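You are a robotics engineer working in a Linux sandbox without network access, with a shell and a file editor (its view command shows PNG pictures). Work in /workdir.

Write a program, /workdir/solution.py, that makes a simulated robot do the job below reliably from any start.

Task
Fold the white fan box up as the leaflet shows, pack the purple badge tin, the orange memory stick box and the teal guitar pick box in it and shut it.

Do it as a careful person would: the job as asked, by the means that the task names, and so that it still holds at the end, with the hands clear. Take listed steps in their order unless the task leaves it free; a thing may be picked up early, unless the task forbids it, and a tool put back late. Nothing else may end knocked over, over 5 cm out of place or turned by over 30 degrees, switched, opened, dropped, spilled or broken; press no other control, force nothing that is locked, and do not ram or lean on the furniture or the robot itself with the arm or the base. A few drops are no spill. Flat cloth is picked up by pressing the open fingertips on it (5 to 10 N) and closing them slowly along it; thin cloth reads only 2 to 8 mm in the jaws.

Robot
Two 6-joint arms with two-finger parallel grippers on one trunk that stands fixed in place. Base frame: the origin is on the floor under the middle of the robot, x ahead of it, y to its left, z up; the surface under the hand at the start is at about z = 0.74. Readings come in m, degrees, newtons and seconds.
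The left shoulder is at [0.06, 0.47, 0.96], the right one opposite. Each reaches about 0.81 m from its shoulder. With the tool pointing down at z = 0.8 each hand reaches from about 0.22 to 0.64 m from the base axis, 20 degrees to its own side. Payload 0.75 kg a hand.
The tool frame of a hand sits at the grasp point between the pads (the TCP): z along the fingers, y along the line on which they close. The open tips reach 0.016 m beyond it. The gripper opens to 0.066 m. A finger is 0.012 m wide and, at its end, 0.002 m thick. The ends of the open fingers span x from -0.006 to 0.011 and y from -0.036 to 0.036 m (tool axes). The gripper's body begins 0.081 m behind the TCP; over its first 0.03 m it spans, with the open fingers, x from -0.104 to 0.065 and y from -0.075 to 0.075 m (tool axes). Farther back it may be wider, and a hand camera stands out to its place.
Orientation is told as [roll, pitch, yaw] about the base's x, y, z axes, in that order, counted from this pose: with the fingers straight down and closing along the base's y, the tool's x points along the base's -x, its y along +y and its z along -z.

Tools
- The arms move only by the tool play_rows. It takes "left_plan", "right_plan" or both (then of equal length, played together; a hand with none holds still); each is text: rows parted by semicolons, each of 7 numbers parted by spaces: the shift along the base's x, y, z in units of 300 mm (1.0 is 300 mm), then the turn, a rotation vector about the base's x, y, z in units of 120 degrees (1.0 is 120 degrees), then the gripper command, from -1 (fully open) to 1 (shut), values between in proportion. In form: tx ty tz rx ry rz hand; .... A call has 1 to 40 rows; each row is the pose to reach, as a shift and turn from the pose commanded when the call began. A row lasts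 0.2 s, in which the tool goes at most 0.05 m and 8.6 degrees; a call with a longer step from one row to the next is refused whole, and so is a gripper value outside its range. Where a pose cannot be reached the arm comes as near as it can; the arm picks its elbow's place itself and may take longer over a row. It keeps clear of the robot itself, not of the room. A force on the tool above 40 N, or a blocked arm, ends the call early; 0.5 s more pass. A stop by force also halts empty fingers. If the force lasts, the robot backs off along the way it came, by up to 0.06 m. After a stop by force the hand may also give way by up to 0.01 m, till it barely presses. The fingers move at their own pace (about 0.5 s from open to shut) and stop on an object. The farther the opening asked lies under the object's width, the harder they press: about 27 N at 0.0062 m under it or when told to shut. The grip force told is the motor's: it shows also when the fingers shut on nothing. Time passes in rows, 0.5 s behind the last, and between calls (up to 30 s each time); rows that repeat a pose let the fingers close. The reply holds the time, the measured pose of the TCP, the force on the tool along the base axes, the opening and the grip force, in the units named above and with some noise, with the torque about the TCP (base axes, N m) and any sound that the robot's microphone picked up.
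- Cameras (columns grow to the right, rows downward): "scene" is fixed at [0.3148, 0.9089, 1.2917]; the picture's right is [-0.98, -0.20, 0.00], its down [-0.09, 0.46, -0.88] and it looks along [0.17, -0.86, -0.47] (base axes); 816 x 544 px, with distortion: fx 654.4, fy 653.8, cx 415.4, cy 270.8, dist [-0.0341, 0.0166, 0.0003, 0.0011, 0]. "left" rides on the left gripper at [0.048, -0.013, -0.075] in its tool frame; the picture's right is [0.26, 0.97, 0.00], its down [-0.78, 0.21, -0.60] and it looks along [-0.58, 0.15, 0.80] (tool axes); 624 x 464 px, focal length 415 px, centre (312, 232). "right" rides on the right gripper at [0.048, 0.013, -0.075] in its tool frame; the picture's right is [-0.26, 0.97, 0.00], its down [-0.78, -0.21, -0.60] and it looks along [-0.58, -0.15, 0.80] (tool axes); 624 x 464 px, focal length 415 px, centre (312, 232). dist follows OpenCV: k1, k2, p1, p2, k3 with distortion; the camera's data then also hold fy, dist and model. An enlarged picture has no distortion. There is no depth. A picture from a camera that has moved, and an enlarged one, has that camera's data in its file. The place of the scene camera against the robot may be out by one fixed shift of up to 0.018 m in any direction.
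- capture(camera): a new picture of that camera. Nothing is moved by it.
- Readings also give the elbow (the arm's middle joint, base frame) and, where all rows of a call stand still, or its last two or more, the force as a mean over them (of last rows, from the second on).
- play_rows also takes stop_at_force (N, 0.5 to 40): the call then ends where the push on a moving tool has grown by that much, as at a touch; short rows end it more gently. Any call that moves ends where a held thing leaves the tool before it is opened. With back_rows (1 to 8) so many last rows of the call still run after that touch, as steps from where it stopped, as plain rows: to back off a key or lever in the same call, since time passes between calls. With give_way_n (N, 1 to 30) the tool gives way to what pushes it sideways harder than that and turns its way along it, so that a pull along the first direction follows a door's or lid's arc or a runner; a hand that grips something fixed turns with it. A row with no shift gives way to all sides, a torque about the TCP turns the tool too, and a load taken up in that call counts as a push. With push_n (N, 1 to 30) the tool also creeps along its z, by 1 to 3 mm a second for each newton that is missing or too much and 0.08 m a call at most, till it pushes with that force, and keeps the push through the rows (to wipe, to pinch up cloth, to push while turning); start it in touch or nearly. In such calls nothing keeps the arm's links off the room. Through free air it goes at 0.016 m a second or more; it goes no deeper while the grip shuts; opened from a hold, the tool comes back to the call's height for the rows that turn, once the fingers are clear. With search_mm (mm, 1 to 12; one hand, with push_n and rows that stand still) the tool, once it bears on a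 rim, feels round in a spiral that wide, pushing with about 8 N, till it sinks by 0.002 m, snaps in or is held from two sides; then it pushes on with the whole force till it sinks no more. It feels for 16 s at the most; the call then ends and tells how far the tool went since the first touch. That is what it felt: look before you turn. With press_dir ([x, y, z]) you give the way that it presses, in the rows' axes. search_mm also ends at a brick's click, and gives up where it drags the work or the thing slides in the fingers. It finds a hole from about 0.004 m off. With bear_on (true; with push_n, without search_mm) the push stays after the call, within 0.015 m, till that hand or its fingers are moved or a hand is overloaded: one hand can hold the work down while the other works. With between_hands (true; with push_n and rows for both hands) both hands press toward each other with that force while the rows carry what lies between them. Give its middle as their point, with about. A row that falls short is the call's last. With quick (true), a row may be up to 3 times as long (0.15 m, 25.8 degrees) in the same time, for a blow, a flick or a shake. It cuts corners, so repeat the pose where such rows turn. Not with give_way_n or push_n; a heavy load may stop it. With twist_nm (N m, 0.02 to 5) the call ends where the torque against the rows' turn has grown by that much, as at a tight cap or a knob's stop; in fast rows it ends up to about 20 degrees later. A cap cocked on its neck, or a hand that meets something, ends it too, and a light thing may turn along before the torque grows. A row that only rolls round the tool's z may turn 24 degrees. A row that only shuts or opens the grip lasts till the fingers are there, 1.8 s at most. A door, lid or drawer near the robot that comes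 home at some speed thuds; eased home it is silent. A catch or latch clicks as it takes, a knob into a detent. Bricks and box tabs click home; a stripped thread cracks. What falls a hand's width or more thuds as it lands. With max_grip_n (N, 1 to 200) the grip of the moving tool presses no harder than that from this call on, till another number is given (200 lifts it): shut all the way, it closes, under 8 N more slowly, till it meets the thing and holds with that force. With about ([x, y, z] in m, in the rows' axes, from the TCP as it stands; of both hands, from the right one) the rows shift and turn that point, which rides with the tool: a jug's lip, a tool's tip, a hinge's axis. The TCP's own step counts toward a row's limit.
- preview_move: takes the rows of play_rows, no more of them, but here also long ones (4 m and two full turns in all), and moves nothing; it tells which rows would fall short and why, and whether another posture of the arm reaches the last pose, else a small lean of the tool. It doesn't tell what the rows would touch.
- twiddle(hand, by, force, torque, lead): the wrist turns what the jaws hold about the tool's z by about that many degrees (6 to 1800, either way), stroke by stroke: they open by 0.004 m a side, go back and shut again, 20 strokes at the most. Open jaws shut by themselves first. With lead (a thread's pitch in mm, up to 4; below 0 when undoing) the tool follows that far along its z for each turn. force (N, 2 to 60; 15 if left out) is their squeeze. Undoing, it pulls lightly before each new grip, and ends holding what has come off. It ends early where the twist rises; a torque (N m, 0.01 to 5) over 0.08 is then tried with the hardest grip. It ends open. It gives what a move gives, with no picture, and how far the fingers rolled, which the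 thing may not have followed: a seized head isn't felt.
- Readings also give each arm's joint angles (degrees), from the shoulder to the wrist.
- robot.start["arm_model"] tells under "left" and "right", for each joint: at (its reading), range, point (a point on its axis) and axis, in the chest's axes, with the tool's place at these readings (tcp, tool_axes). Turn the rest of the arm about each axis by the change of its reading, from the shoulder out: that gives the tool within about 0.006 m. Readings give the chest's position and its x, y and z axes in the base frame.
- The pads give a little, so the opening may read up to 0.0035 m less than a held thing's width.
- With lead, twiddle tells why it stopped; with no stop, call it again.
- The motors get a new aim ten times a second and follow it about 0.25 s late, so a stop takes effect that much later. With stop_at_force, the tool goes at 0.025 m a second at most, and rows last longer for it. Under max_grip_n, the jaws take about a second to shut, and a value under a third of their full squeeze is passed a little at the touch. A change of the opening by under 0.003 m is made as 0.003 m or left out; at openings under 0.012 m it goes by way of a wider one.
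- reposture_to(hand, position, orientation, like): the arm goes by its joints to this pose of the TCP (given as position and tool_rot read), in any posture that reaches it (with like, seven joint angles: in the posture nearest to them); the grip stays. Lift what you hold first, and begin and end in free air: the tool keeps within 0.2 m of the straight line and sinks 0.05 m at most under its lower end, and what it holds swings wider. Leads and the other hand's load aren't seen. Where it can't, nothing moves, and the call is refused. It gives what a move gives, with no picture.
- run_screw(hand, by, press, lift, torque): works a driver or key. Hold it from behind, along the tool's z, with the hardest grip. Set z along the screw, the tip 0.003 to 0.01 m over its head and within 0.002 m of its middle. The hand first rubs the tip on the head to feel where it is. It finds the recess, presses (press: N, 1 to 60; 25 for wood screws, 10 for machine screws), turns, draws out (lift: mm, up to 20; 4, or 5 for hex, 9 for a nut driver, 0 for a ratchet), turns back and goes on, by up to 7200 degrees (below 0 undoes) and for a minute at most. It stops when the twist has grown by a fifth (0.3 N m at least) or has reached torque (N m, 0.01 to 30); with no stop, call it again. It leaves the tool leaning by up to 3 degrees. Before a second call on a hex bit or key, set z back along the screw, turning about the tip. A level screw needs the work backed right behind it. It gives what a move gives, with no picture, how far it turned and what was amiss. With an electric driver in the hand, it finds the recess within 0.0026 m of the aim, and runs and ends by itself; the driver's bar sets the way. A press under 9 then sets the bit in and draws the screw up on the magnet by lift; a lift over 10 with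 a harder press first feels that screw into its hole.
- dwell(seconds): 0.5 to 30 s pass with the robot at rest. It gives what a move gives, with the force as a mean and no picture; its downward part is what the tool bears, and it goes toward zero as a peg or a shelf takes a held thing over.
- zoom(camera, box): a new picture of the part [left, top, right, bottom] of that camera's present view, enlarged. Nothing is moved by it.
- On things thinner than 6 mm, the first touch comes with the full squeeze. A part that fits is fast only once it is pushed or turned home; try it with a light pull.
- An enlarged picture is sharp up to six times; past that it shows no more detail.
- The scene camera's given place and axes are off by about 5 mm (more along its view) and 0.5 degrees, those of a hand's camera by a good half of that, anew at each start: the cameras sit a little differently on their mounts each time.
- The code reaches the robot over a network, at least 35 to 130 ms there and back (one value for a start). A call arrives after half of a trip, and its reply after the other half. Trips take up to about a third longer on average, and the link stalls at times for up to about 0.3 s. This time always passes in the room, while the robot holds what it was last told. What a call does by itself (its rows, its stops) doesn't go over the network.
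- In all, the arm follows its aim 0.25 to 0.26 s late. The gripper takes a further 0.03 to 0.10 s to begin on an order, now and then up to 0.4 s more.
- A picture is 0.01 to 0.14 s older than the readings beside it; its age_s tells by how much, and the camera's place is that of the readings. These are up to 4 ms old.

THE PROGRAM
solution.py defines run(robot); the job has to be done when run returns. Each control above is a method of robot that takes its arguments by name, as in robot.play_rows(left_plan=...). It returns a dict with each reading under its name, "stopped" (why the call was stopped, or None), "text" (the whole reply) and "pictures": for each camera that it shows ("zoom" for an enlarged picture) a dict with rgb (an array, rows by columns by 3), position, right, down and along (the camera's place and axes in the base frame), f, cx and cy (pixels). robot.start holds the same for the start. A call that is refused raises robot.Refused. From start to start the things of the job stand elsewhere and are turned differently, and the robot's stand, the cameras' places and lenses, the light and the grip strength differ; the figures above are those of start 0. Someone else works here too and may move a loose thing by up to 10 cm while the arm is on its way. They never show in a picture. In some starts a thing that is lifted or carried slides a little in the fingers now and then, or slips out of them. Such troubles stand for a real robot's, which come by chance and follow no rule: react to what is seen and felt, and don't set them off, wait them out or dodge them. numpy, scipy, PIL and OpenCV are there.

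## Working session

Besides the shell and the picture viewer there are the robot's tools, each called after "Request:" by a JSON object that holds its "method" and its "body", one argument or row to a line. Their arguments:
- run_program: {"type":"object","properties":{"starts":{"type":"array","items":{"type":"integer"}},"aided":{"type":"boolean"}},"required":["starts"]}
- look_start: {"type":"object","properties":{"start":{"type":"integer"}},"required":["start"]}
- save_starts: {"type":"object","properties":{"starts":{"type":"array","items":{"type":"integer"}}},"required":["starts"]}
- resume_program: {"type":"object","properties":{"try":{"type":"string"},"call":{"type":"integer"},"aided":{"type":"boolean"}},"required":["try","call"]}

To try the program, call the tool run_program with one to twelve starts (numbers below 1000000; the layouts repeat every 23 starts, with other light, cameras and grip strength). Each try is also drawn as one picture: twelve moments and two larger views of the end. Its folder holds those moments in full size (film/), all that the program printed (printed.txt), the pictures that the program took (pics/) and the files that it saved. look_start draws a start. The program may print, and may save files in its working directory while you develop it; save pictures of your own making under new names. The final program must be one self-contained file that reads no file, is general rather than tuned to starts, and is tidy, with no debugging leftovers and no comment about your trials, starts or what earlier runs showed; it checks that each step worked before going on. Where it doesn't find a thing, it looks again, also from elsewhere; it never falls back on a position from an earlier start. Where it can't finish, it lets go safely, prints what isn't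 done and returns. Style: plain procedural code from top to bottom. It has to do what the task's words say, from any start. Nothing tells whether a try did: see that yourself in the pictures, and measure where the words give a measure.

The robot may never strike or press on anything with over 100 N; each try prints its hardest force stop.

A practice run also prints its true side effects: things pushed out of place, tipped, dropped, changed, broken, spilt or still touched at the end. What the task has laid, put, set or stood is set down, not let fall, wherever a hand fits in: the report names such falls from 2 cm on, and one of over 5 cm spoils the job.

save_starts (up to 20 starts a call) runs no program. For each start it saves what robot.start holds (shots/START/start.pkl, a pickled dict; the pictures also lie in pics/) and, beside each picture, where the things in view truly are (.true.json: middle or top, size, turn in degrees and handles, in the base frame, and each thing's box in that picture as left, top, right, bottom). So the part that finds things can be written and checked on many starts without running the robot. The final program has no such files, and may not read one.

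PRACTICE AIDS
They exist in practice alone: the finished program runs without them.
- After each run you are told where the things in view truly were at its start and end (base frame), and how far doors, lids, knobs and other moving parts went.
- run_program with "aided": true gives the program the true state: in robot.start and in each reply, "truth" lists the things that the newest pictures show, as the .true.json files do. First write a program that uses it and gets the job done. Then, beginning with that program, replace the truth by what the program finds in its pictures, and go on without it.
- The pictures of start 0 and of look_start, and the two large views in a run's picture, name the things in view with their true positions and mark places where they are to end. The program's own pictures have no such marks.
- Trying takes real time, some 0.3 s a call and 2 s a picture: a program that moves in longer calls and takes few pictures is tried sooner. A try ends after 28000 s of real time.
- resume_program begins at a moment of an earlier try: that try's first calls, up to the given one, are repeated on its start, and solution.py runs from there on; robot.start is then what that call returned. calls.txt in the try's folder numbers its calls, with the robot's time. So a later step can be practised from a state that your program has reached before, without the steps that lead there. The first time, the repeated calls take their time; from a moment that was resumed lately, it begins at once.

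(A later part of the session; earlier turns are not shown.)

Request:
{"method": "run_program", "body": {
  "starts": [0],
  "aided": true
}}

```text
start 0: the program crashed; ended at 124 s after 66 calls; force stops 0; side effects: none; picture: runs/065_start0/film.png
truly, at the start (base frame, m): white fan box middle [0.459, 0.238, 0.741], turned -75.0 degrees; purple badge tin middle [0.434, -0.022, 0.758], turned -180.0 degrees; white fan box inside top [0.46, 0.238, 0.743], turned -75.0 degrees; orange memory stick box middle [0.399, -0.094, 0.757], turned 161.0 degrees; teal guitar pick box middle [0.397, -0.174, 0.757], turned 177.0 degrees; brown goods board middle [0.408, -0.096, 0.744], turned 168.0 degrees; white fan box inner wall middle [0.32, 0.201, 0.741], turned to 0.0 degrees (shut 90.0, open 0.0); white fan box wall top middle [0.345, 0.208, 0.741], turned to -0.0 degrees (shut 90.0, open 0.0); white fan box right front ear middle [0.395, 0.108, 0.741], turned to -0.0 degrees (shut 90.0, open 0.0); white fan box front wall middle [0.37, 0.214, 0.741], turned to -0.0 degrees (shut 90.0, open 0.0); white fan box right side middle [0.486, 0.132, 0.741], turned to 0.0 degrees (shut 90.0, open 0.0); white fan box left front ear middle [0.34, 0.319, 0.741], turned to -0.0 degrees (shut 90.0, open 0.0); white fan box left side middle [0.431, 0.343, 0.741], turned to 0.0 degrees (shut 90.0, open 0.0); white fan box right back ear middle [0.574, 0.156, 0.741], turned to 0.0 degrees (shut 90.0, open 0.0); white fan box back wall middle [0.547, 0.261, 0.741], turned to -0.0 degrees (shut 90.0, open 0.0); white fan box left back ear middle [0.519, 0.366, 0.741], turned to 0.0 degrees (shut 90.0, open 0.0)
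truly, at the end (base frame, m): white fan box middle [0.405, 0.338, 0.742], turned -96.0 degrees; purple badge tin middle [0.434, -0.022, 0.758], turned -180.0 degrees; white fan box inside top [0.406, 0.338, 0.743], turned -96.0 degrees; orange memory stick box middle [0.399, -0.094, 0.757], turned 161.0 degrees; teal guitar pick box middle [0.397, -0.174, 0.757], turned 177.0 degrees; white fan box front wall middle [0.313, 0.348, 0.742], turned to 0.0 degrees (shut 90.0, open 0.0); white fan box wall top middle [0.288, 0.351, 0.742], turned to 0.0 degrees (shut 90.0, open 0.0); white fan box inner wall middle [0.262, 0.354, 0.742], turned to 0.0 degrees (shut 90.0, open 0.0); white fan box left front ear middle [0.323, 0.457, 0.742], turned to 0.0 degrees (shut 90.0, open 0.0); white fan box right front ear middle [0.299, 0.24, 0.742], turned to -0.0 degrees (shut 90.0, open 0.0); white fan box left side middle [0.417, 0.446, 0.742], turned to 0.0 degrees (shut 90.0, open 0.0); white fan box right side middle [0.392, 0.229, 0.742], turned to 0.3 degrees (shut 90.0, open 0.0); white fan box back wall middle [0.496, 0.328, 0.742], turned to 0.0 degrees (shut 90.0, open 0.0); white fan box left back ear middle [0.507, 0.436, 0.742], turned to 0.1 degrees (shut 90.0, open 0.0); white fan box right back ear middle [0.483, 0.219, 0.742], turned to 0.0 degrees (shut 90.0, open 0.0); white fan box lid middle [0.582, 0.318, 0.742], turned to -0.0 degrees (shut 90.0, open 0.0)
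truly, parts that move: white fan box inner wall turns from 90 (shut) to 0 (open) degrees: 0 at the start, 0 to 0 on the way, 0 at the end; white fan box wall top turns from 90 (shut) to 0 (open) degrees: -0 at the start, -0 to -0 on the way, 0 at the end; white fan box right front ear turns from 90 (shut) to 0 (open) degrees: -0 at the start, -0 to -0 on the way, -0 at the end; white fan box front wall turns from 90 (shut) to 0 (open) degrees: -0 at the start, -0 to -0 on the way, 0 at the end; white fan box right side turns from 90 (shut) to 0 (open) degrees: 0 at the start, 0 to 0.3 on the way, 0.3 at the end; white fan box left front ear turns from 90 (shut) to 0 (open) degrees: -0 at the start, -0 to -0 on the way, 0 at the end; white fan box left side turns from 90 (shut) to 0 (open) degrees: 0 at the start, 0 to 0 on the way, 0 at the end; white fan box right back ear turns from 90 (shut) to 0 (open) degrees: 0 at the start, 0 to 0 on the way, 0 at the end
blank None 0.8435763585003252 0.8536585365853658
found t6 box 459 238 -75 
  |pe 14 2 0.7
left 0.82 [ 0.    0.13 -0.06 -2.21 -1.07 -1.76] [0.01 0.13 0.15 0.06 0.08 0.31] [ 0.55 -2.36  1.14  1.2   1.18  0.88]
scene 0.86 [ -7.39   5.75  -5.7  -10.45   0.39  -9.81]
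  |pe -4 8 0.6
SAVED s0 call 24
slid t67 | tip [-109 -30 3] err [2 -3 -0] F [8 5 7] gap 66/0N
  sv 0.88 0.88 []  |pe -5 6 1.0
brought t70 box 415 320 -89 
slid t78 | tip [-14 -14 3] err [4 -4 -0] F [6 4 9] gap 65/0N
  sv 0.88 0.87 []  |pe -5 6 0.6
brought t82 box 409 331 -91 
slid t89 | tip [-10 -5 3] err [-3 -1 0] F [4 6 6] gap 66/0N
  sv 0.87 0.87 []  |pe -5 5 0.6
brought t92 box 401 338 -93 
slid t99 | tip [-1 5 3] err [-0 2 0] F [0 -10 19] gap 66/0N
  sv 0.87 0.87 []  |pe -5 5 1.1
brought t103 box 407 338 -96 
slid t110 | tip [-1 -6 3] err [-1 -3 0] F [1 6 8] gap 66/0N
  sv 0.87 0.87 []  |pe -5 5 0.9
brought t113 box 407 338 -96 
slid t120 | tip [-1 -5 3] err [-1 -2 0] F [0 4 9] gap 66/0N
  sv 0.87 0.87 []  |pe -5 5 0.4
brought t123 box 405 338 -96 
SAVED state call 66
Traceback (most recent call last):
  File "solution.py", line 1431, in run
    try:main(robot)
        ~~~~^^^^^^^
  File "solution.py", line 1453, in main
    raise_sides();say('sides');save('s1')
    ~~~~~~~~~~~^^
  File "solution.py", line 1339, in raise_sides
    bring(slide, FOR_SIDES)
    ~~~~~^^^^^^^^^^^^^^^^^^
  File "solution.py", line 1315, in bring
    raise Stuck('the box does not move')
<run_path>.Stuck: the box does not move
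```

```bash
cd /workdir; cut -c1-200 runs/065*/printed.txt | head -50
```

```text
blank None 0.8435763585003252 0.8536585365853658
found t6 box 459 238 -75 
  |pe 14 2 0.7
left 0.82 [ 0.    0.13 -0.06 -2.21 -1.07 -1.76] [0.01 0.13 0.15 0.06 0.08 0.31] [ 0.55 -2.36  1.14  1.2   1.18  0.88]
scene 0.86 [ -7.39   5.75  -5.7  -10.45   0.39  -9.81]
  |pe -4 8 0.6
SAVED s0 call 24
slid t67 | tip [-109 -30 3] err [2 -3 -0] F [8 5 7] gap 66/0N
  sv 0.88 0.88 []  |pe -5 6 1.0
brought t70 box 415 320 -89 
slid t78 | tip [-14 -14 3] err [4 -4 -0] F [6 4 9] gap 65/0N
  sv 0.88 0.87 []  |pe -5 6 0.6
brought t82 box 409 331 -91 
slid t89 | tip [-10 -5 3] err [-3 -1 0] F [4 6 6] gap 66/0N
  sv 0.87 0.87 []  |pe -5 5 0.6
brought t92 box 401 338 -93 
slid t99 | tip [-1 5 3] err [-0 2 0] F [0 -10 19] gap 66/0N
  sv 0.87 0.87 []  |pe -5 5 1.1
brought t103 box 407 338 -96 
slid t110 | tip [-1 -6 3] err [-1 -3 0] F [1 6 8] gap 66/0N
  sv 0.87 0.87 []  |pe -5 5 0.9
brought t113 box 407 338 -96 
slid t120 | tip [-1 -5 3] err [-1 -2 0] F [0 4 9] gap 66/0N
  sv 0.87 0.87 []  |pe -5 5 0.4
brought t123 box 405 338 -96 
SAVED state call 66
Traceback (most recent call last):
  File "solution.py", line 1431, in run
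    try:main(robot)
        ~~~~^^^^^^^
  File "solution.py", line 1453, in main
    raise_sides();say('sides');save('s1')
    ~~~~~~~~~~~^^
  File "solution.py", line 1339, in raise_sides
    bring(slide, FOR_SIDES)
    ~~~~~^^^^^^^^^^^^^^^^^^
  File "solution.py", line 1315, in bring
    raise Stuck('the box does not move')
<run_path>.Stuck: the box does not move
```

```bash
cd /workdir && wc -l src/*.py dev/*.py | tail -80 && cat src/a_arm.py
```

```text
   383 src/a_arm.py
   383 src/b_card.py
   129 src/c_cal.py
   389 src/d_fold.py
    93 src/f_job.py
    68 src/z_dev.py
    45 dev/ba.py
    55 dev/ba2.py
   104 dev/base.py
     7 dev/build.py
   176 dev/card.py
    21 dev/e1.py
    12 dev/e10.py
    27 dev/e11.py
    13 dev/e12.py
     9 dev/e13.py
     5 dev/e14.py
     5 dev/e15.py
     5 dev/e16.py
     8 dev/e17.py
    17 dev/e18.py
     4 dev/e19.py
    19 dev/e2.py
     9 dev/e20.py
     5 dev/e21.py
    20 dev/e3.py
    16 dev/e4.py
    18 dev/e5.py
    21 dev/e6.py
     7 dev/e7.py
     8 dev/e8.py
     7 dev/e9.py
    19 dev/fr.py
    14 dev/fr2.py
     8 dev/lib.py
     9 dev/m1.py
     3 dev/m2.py
     8 dev/m3.py
    14 dev/m4.py
    14 dev/mont.py
   101 dev/old_fold.py
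   250 dev/old_fold2.py
    10 dev/t.py
    18 dev/t1.py
     3 dev/t10.py
    14 dev/t2.py
    18 dev/t3.py
    14 dev/t4.py
    16 dev/t5.py
     4 dev/t6.py
     9 dev/t7.py
    22 dev/t8.py
    29 dev/t9.py
  2685 total
import re

import numpy as np
import cv2
from scipy.spatial.transform import Rotation

UP = np.array([0.0, 0.0, 1.0])
DOWN = np.diag([-1.0, 1.0, -1.0])
HANDS = ('left', 'right')
TABLE = 0.74
OPEN = 0.066
TIP = 0.016
JOINTS = [0, 1, 3, 4, 5, 6]
SOFTNESS = np.array([.9, .26, .25, 1.0, .9, 4.0])  # degrees that each joint gives under 1 N m
STATE = {}
ARM = {h: {} for h in HANDS}


class Stuck(Exception):
    """A step could not be done."""


class Moved(Exception):
    """A thing is not where it was last seen."""


# ---------------------------------------------------------------- poses

def sin(deg):
    return np.sin(np.radians(deg))


def cos(deg):
    return np.cos(np.radians(deg))


def unit(v):
    return np.asarray(v, float) / np.linalg.norm(v)


def exp(w):
    return cv2.Rodrigues(np.asarray(w, float))[0]


def log(R):
    return Rotation.from_matrix(R).as_rotvec()


def rot(axis, deg):
    return exp(unit(axis) * np.radians(deg))


def pose(p=(0, 0, 0), R=np.eye(3)):
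    T = np.eye(4)
    T[:3, :3], T[:3, 3] = R, p
    return T


def inv(T):
    return pose(-T[:3, :3].T @ T[:3, 3], T[:3, :3].T)


def apply(T, X):
    return np.asarray(X, float) @ T[:3, :3].T + T[:3, 3]


def turn_about(point, axis, deg):
    R = rot(axis, deg)
    return pose(np.asarray(point, float) - R @ point, R)


def between(A, B, t):
    return pose(A[:3, 3] + (B[:3, 3] - A[:3, 3]) * t, exp(log(B[:3, :3] @ A[:3, :3].T) * t) @ A[:3, :3])


def apart(A, B):
    """Distance and angle in degrees between two poses."""
    return np.linalg.norm(A[:3, 3] - B[:3, 3]), np.degrees(np.linalg.norm(log(A[:3, :3] @ B[:3, :3].T)))


def axes(z, y):
    """Tool orientation with the fingers along z, closing along y."""
    z = unit(z)
    y = unit(np.asarray(y, float) - z * np.dot(y, z))
    return np.column_stack([np.cross(y, z), y, z])


# ---------------------------------------------------------------- arms

def chain(h, q):
    """Tool pose, Jacobian and joint places for joint angles q."""
    m = ARM[h]
    T, turns, points = m['chest'], [], []
    for axis, point, angle in zip(m['axis'], m['point'], q - m['at']):
        turns.append(T[:3, :3] @ axis)
        points.append(T[:3, :3] @ point + T[:3, 3])
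        R = exp(axis * np.radians(angle))
        T = T @ pose(point - R @ point, R)
    T = T @ m['tool']
    turns, points = np.array(turns), np.array(points)
    return T, np.vstack([np.cross(turns, T[:3, 3] - points).T, turns.T]), points


def fk(h, q):
    return chain(h, q)[0]


def ik(h, T, q):
    """Joint angles near q for tool pose T, or None."""
    q = np.array(q, float)
    for _ in range(40):
        F, J, _ = chain(h, q)
        e = np.r_[T[:3, 3] - F[:3, 3], cv2.Rodrigues(T[:3, :3] @ F[:3, :3].T)[0].ravel()]
        if np.abs(e).max() < 2e-5:
            return q
        d = np.degrees(np.linalg.solve(J.T @ J + 1e-6 * np.eye(6), J.T @ e))
        q += d * min(1, 25 / np.abs(d).max())
    return None


def joint_room(h, q):
    """Degrees left to the nearest joint limit or singular posture; below 0 if q is not usable."""
    if q is None:
        return -99.0
    low, high = ARM[h]['range'].T
    return min((q - low - 6).min(), (high - 6 - q).min(), q[2] - 22, 158 - q[2], abs(q[4]) - 8)


def postures(h, T):
    """The usable elbow-up joint angles for tool pose T."""
    found = []
    wrist = T[:3, 3] - .2 * T[:3, 2] - shoulder(h)
    if not .12 < np.linalg.norm(wrist) < .59:
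        return found
    waist = heading(wrist) * ARM[h]['axis'][0][2]
    for roll in (-90, 90):
        q = ik(h, T, [waist, 25, 90, 0, 60, roll])
        if q is not None:
            break
    if q is not None:
        for flip in (q, q * [1, 1, 1, 1, -1, 1] + [0, 0, 0, 180, 0, 180]):
            flip = (flip + 180) % 360 - 180
            if joint_room(h, flip) > 0:
                found.append(flip)
    return found


def weight_torque(h, q):
    T, J, points = chain(h, q)
    masses = ((1, .8, (points[1] + points[2]) / 2), (2, .6, (points[2] + points[4]) / 2), (4, .9, points[4] + .08 * T[:3, 2]),
              (5, .1, points[4] + .09 * T[:3, 2] - .07 * T[:3, 0]))
    return np.array([sum(np.cross(c - points[j], -9.81 * m * UP) @ J[3:, j] for k, m, c in masses if k >= j) for j in range(6)])


def servo_error(h, q):
    """Per joint, in degrees: how far it sags under the arm's weight, and how far friction makes it trail."""
    g = weight_torque(h, q)
    return g * [0, -.11, -.11, .3, -.15, -4], np.array([.18, .27 + .07 * abs(g[1]), .38, .18, .22, .15])


def read_pose(h):
    r = STATE['reply']
    return pose(r[h + '_position'], Rotation.from_euler('xyz', r[h + '_tool_rot'], degrees=True).as_matrix() @ DOWN)


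def read_joints(h):
    q = np.array(STATE['reply'][h + '_joint angles'])[JOINTS]
    fine = ik(h, read_pose(h), q)
    return q if fine is None or np.abs(fine - q).max() > .5 else fine


def joints(h):
    return read_joints(h) + ARM[h]['offset']


def tool(h):
    return fk(h, joints(h))


def aim(h):
    return fk(h, ARM[h]['q'])


def force(h):
    return np.array(STATE['reply'].get(h + '_mean force', STATE['reply'][h + '_ft_force']))


def opening(h):
    return STATE['reply'][h + '_finger_gap']


def resting_command(h):
    """The command under which a free arm would hang where it is."""
    q = read_joints(h)
    return fk(h, q + servo_error(h, q)[0])


def set_up(robot):
    start = robot.start
    STATE.update(robot=robot, reply=start, scene=start['pictures']['scene'])
    for h in HANDS:
        m = start['arm_model'][h]
        ARM[h].update({k: np.array(m[k], float)[JOINTS] for k in ('at', 'range', 'point', 'axis')})
        ARM[h].update(chest=pose(start['chest position'], np.array(start['chest axes']).T), offset=np.zeros(6), gap=OPEN,
                      tool=pose(m['tcp'], exp(log(np.array(m['tool_axes']).T))), push=np.zeros(3))
        ARM[h]['axis'] /= np.linalg.norm(ARM[h]['axis'], axis=1)[:, None]
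        ARM[h]['q'] = read_joints(h)
        ARM[h]['sent'] = resting_command(h)


def send(plans, **options):
    """Play rows given as commanded poses and openings. False if the call ended early."""
    rows = {}
    for h, plan in plans.items():
        last = ARM[h]['sent']
        rows[h + '_plan'] = ';'.join(' '.join('%.6f' % x for x in np.r_[
            (T[:3, 3] - last[:3, 3]) / .3, np.degrees(log(T[:3, :3] @ last[:3, :3].T)) / 120,
            np.clip(1 - 2 * gap / OPEN, -1, 1)]) for T, gap in plan)
    reply = STATE['reply'] = STATE['robot'].play_rows(**rows, **options)
    ended = bool(reply['stopped']) or 'out of reach' in reply['text']
    for h, plan in plans.items():
        ARM[h]['sent'], ARM[h]['gap'] = plan[-1]
    for h in HANDS if 'force' in (reply['stopped'] or '') else plans if ended else ():
        ARM[h].update(sent=resting_command(h), q=joints(h), push=np.zeros(3), lost=True)
    for l in reply['text'].split('\n'):  # DEV
        if not l.startswith(('stopped', 'left', 'right', 'chest', 'time', 'stops so')):  # DEV
            print('TEXT', l[:150])  # DEV
    if ended:  # DEV
        print('ENDED', str(reply['stopped'])[:STATE.get('verb', 70)])  # DEV
    return not ended


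def play(plans, push=(0, 0, 0), carry_on=4, **options):
    """Take the hands through lists of (true joint angles, opening), making up for sag and friction. With push the
    commands lie so far beyond that the fingertips press with that force on what they touch. Card that springs off
    the fingers ends a call; it is taken up again, carry_on times at most."""
    count = max(len(p) for p in plans.values())
    commands = {}
    for h, plan in plans.items():
        press = np.array(push.get(h, (0, 0, 0)) if isinstance(push, dict) else push, float)
        before, way = (ARM[h]['q'], ARM[h].get('way', 0)) if ARM[h]['push'].any() else (joints(h), np.zeros(6))
        commands[h] = []
        for i, (q, gap) in enumerate(plan + plan[-1:] * (count - len(plan))):
            if np.abs(q - before).max() > 1e-3:
                way = np.clip((q - before) / .06, -1, 1)
            sag, friction = servo_error(h, q)
            T, J, _ = chain(h, q)
            load = ARM[h]['push'] + (press - ARM[h]['push']) * min((i + 1) / min(count, 3), 1)
            give = SOFTNESS * (J.T @ np.r_[load, np.cross(T[:3, 2] * TIP, load)])
            commands[h].append((fk(h, q - ARM[h]['offset'] + sag + way * friction + give), gap))
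            before = q
        ARM[h].update(q=before, way=way, push=press)
    goal = {h: {k: ARM[h][k] for k in ('q', 'push')} for h in plans}
    at = 0
    while at < count:
        rows, steps = {h: [] for h in plans}, []
        for i in range(at, count):
            last = {h: rows[h][-1][0] if rows[h] else ARM[h]['sent'] for h in plans}
            n = max(int(max(np.divide(apart(last[h], commands[h][i][0]), (.05, 8.6))) / .97) + 1 for h in plans)
            if len(steps) + n > 40:
                break
            steps += [i] * n
            for h in plans:
                rows[h] += [(between(last[h], commands[h][i][0], (k + 1) / n), commands[h][i][1]) for k in range(n)]
        if send(rows, **options):
            at = steps[-1] + 1
        elif carry_on and 'held thing left' in (STATE['reply']['stopped'] or ''):
            row = re.search(r'row (\d+)', STATE['reply']['stopped'])
            at, carry_on = steps[min(max(int(row[1]) - 2, 0), len(steps) - 1)] if row else steps[-1], carry_on - 1
        else:
            return False
    for h in plans:
        ARM[h].update(goal[h])
    return True


def line(h, poses, gap=None, step=.03, turn=6.5, start=None):
    """A plan along straight lines through these tool poses."""
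    q = ARM[h]['q'] if start is None else start
    A, plan = fk(h, q), []
    for B in poses:
        n = int(max(np.divide(apart(A, B), (step, turn))) + .999) or 1
        for i in range(n):
            q = ik(h, between(A, B, (i + 1) / n), q)
            if joint_room(h, q) < -4:
                raise Stuck('the %s arm does not reach' % h)
            plan.append((q, ARM[h]['gap'] if gap is None else gap))
        A = B
    return plan


def swing(h, goal, gap=None, start=None):
    """A plan straight through joint space."""
    q = ARM[h]['q'] if start is None else start
    way = [fk(h, q + (goal - q) * t) for t in np.linspace(0, 1, 9)]
    n = int(8 * max(max(np.divide(apart(A, B), (.04, 8))) for A, B in zip(way, way[1:]))) + 1
    return [(q + (goal - q) * (i + 1) / n, ARM[h]['gap'] if gap is None else gap) for i in range(n)]


def move(h, poses, gap=None, step=.03, turn=6.5, **options):
    return play({h: line(h, poses, gap, step, turn)}, **options)


def grip(h, gap, **options):
    return send({h: [(ARM[h]['sent'], gap)]}, **options)


def settle(h, tolerance=.0007, tries=3):
    """Nudge the command until the hand is where it is meant to be."""
    for _ in range(tries):
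        off = ARM[h]['q'] - joints(h)
        if np.linalg.norm(apply(aim(h), TIP * UP) - apply(tool(h), TIP * UP)) < tolerance and np.abs(off).max() < .6:
            return
        sag, friction = servo_error(h, ARM[h]['q'])
        rest = read_joints(h) + sag
        lead = ik(h, ARM[h]['sent'], rest) - rest
        way = np.sign(off) * (np.abs(off) > .04)
        lead = np.where(way == 0, lead, way * np.maximum(way * lead, .85 * friction) + off)
        send({h: [(fk(h, rest + lead), ARM[h]['gap'])]})


def resync(h):
    """Make the commanded pose known again by giving it outright, in free air."""
    T = resting_command(h)
    turn = Rotation.from_matrix(T[:3, :3] @ DOWN).as_euler('xyz', degrees=True)
    STATE['reply'] = STATE['robot'].reposture_to(hand=h, position=T[:3, 3].tolist(), orientation=turn.tolist(),
                                                 like=STATE['reply'][h + '_joint angles'])
    ARM[h].update(sent=T, q=joints(h), lost=False)


def shoulder(h):
    return apply(ARM[h]['chest'], ARM[h]['point'][1])


def heading(v):
    return np.degrees(np.arctan2(v[1], v[0]))


def lifted(T, height):
    return pose(height * UP) @ T


def lowest(h, q):
    """Height of the hand's lowest part over the table."""
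    return np.vstack(arm_bodies(h, q, ARM[h]['gap'])[:6])[:, 2].min() - TABLE


def room_along(h, q, poses):
    """The least joint room on the way through these poses, less something for wide swings of the wrist."""
    try:
        way = np.array([q] + [p for p, _ in line(h, poses, step=.04, turn=10, start=q)])
    except Stuck:
        return -99.0
    return min(min(joint_room(h, p) for p in way), 25) - max(np.abs(np.diff(way, axis=0)).max(initial=0) - 20, 0)


def choose(h, options):
    """Of several lists of poses, the one that the arm follows best: its index, first joint angles and room."""
    rated = [(room_along(h, q, poses[1:]), -np.abs(q - ARM[h]['q']).max(), i, q)
             for i, poses in enumerate(options) for q in postures(h, poses[0])]
    if not rated or max(r[0] for r in rated) < -3:
        raise Stuck('the %s arm does not reach' % h)
    room, _, i, q = max(rated, key=lambda r: r[0] + r[1] / 30)
    return i, q, room


def travel(h, goal, gap=None, clear=.1):
    """Go to these joint angles over the top of the work."""
    for extra in (0, .04, .08, .12, .16, .2):
        ends = [ik(h, lifted(fk(h, q), max(clear + extra - lowest(h, q), 0)), q) for q in (ARM[h]['q'], goal)]
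        if ends[0] is not None and ends[1] is not None and min(
                lowest(h, ends[0] + (ends[1] - ends[0]) * t) for t in np.linspace(0, 1, 12)) > clear - .015:
            break
    else:
        raise Stuck('the %s arm finds no way' % h)
    plan = line(h, [fk(h, ends[0])], step=.04) + swing(h, ends[1], gap, ends[0])
    if ARM[h].get('lost'):
        play({h: plan})
        resync(h)
        plan = []
    play({h: plan + line(h, [fk(h, goal)], gap, start=ends[1])})
```

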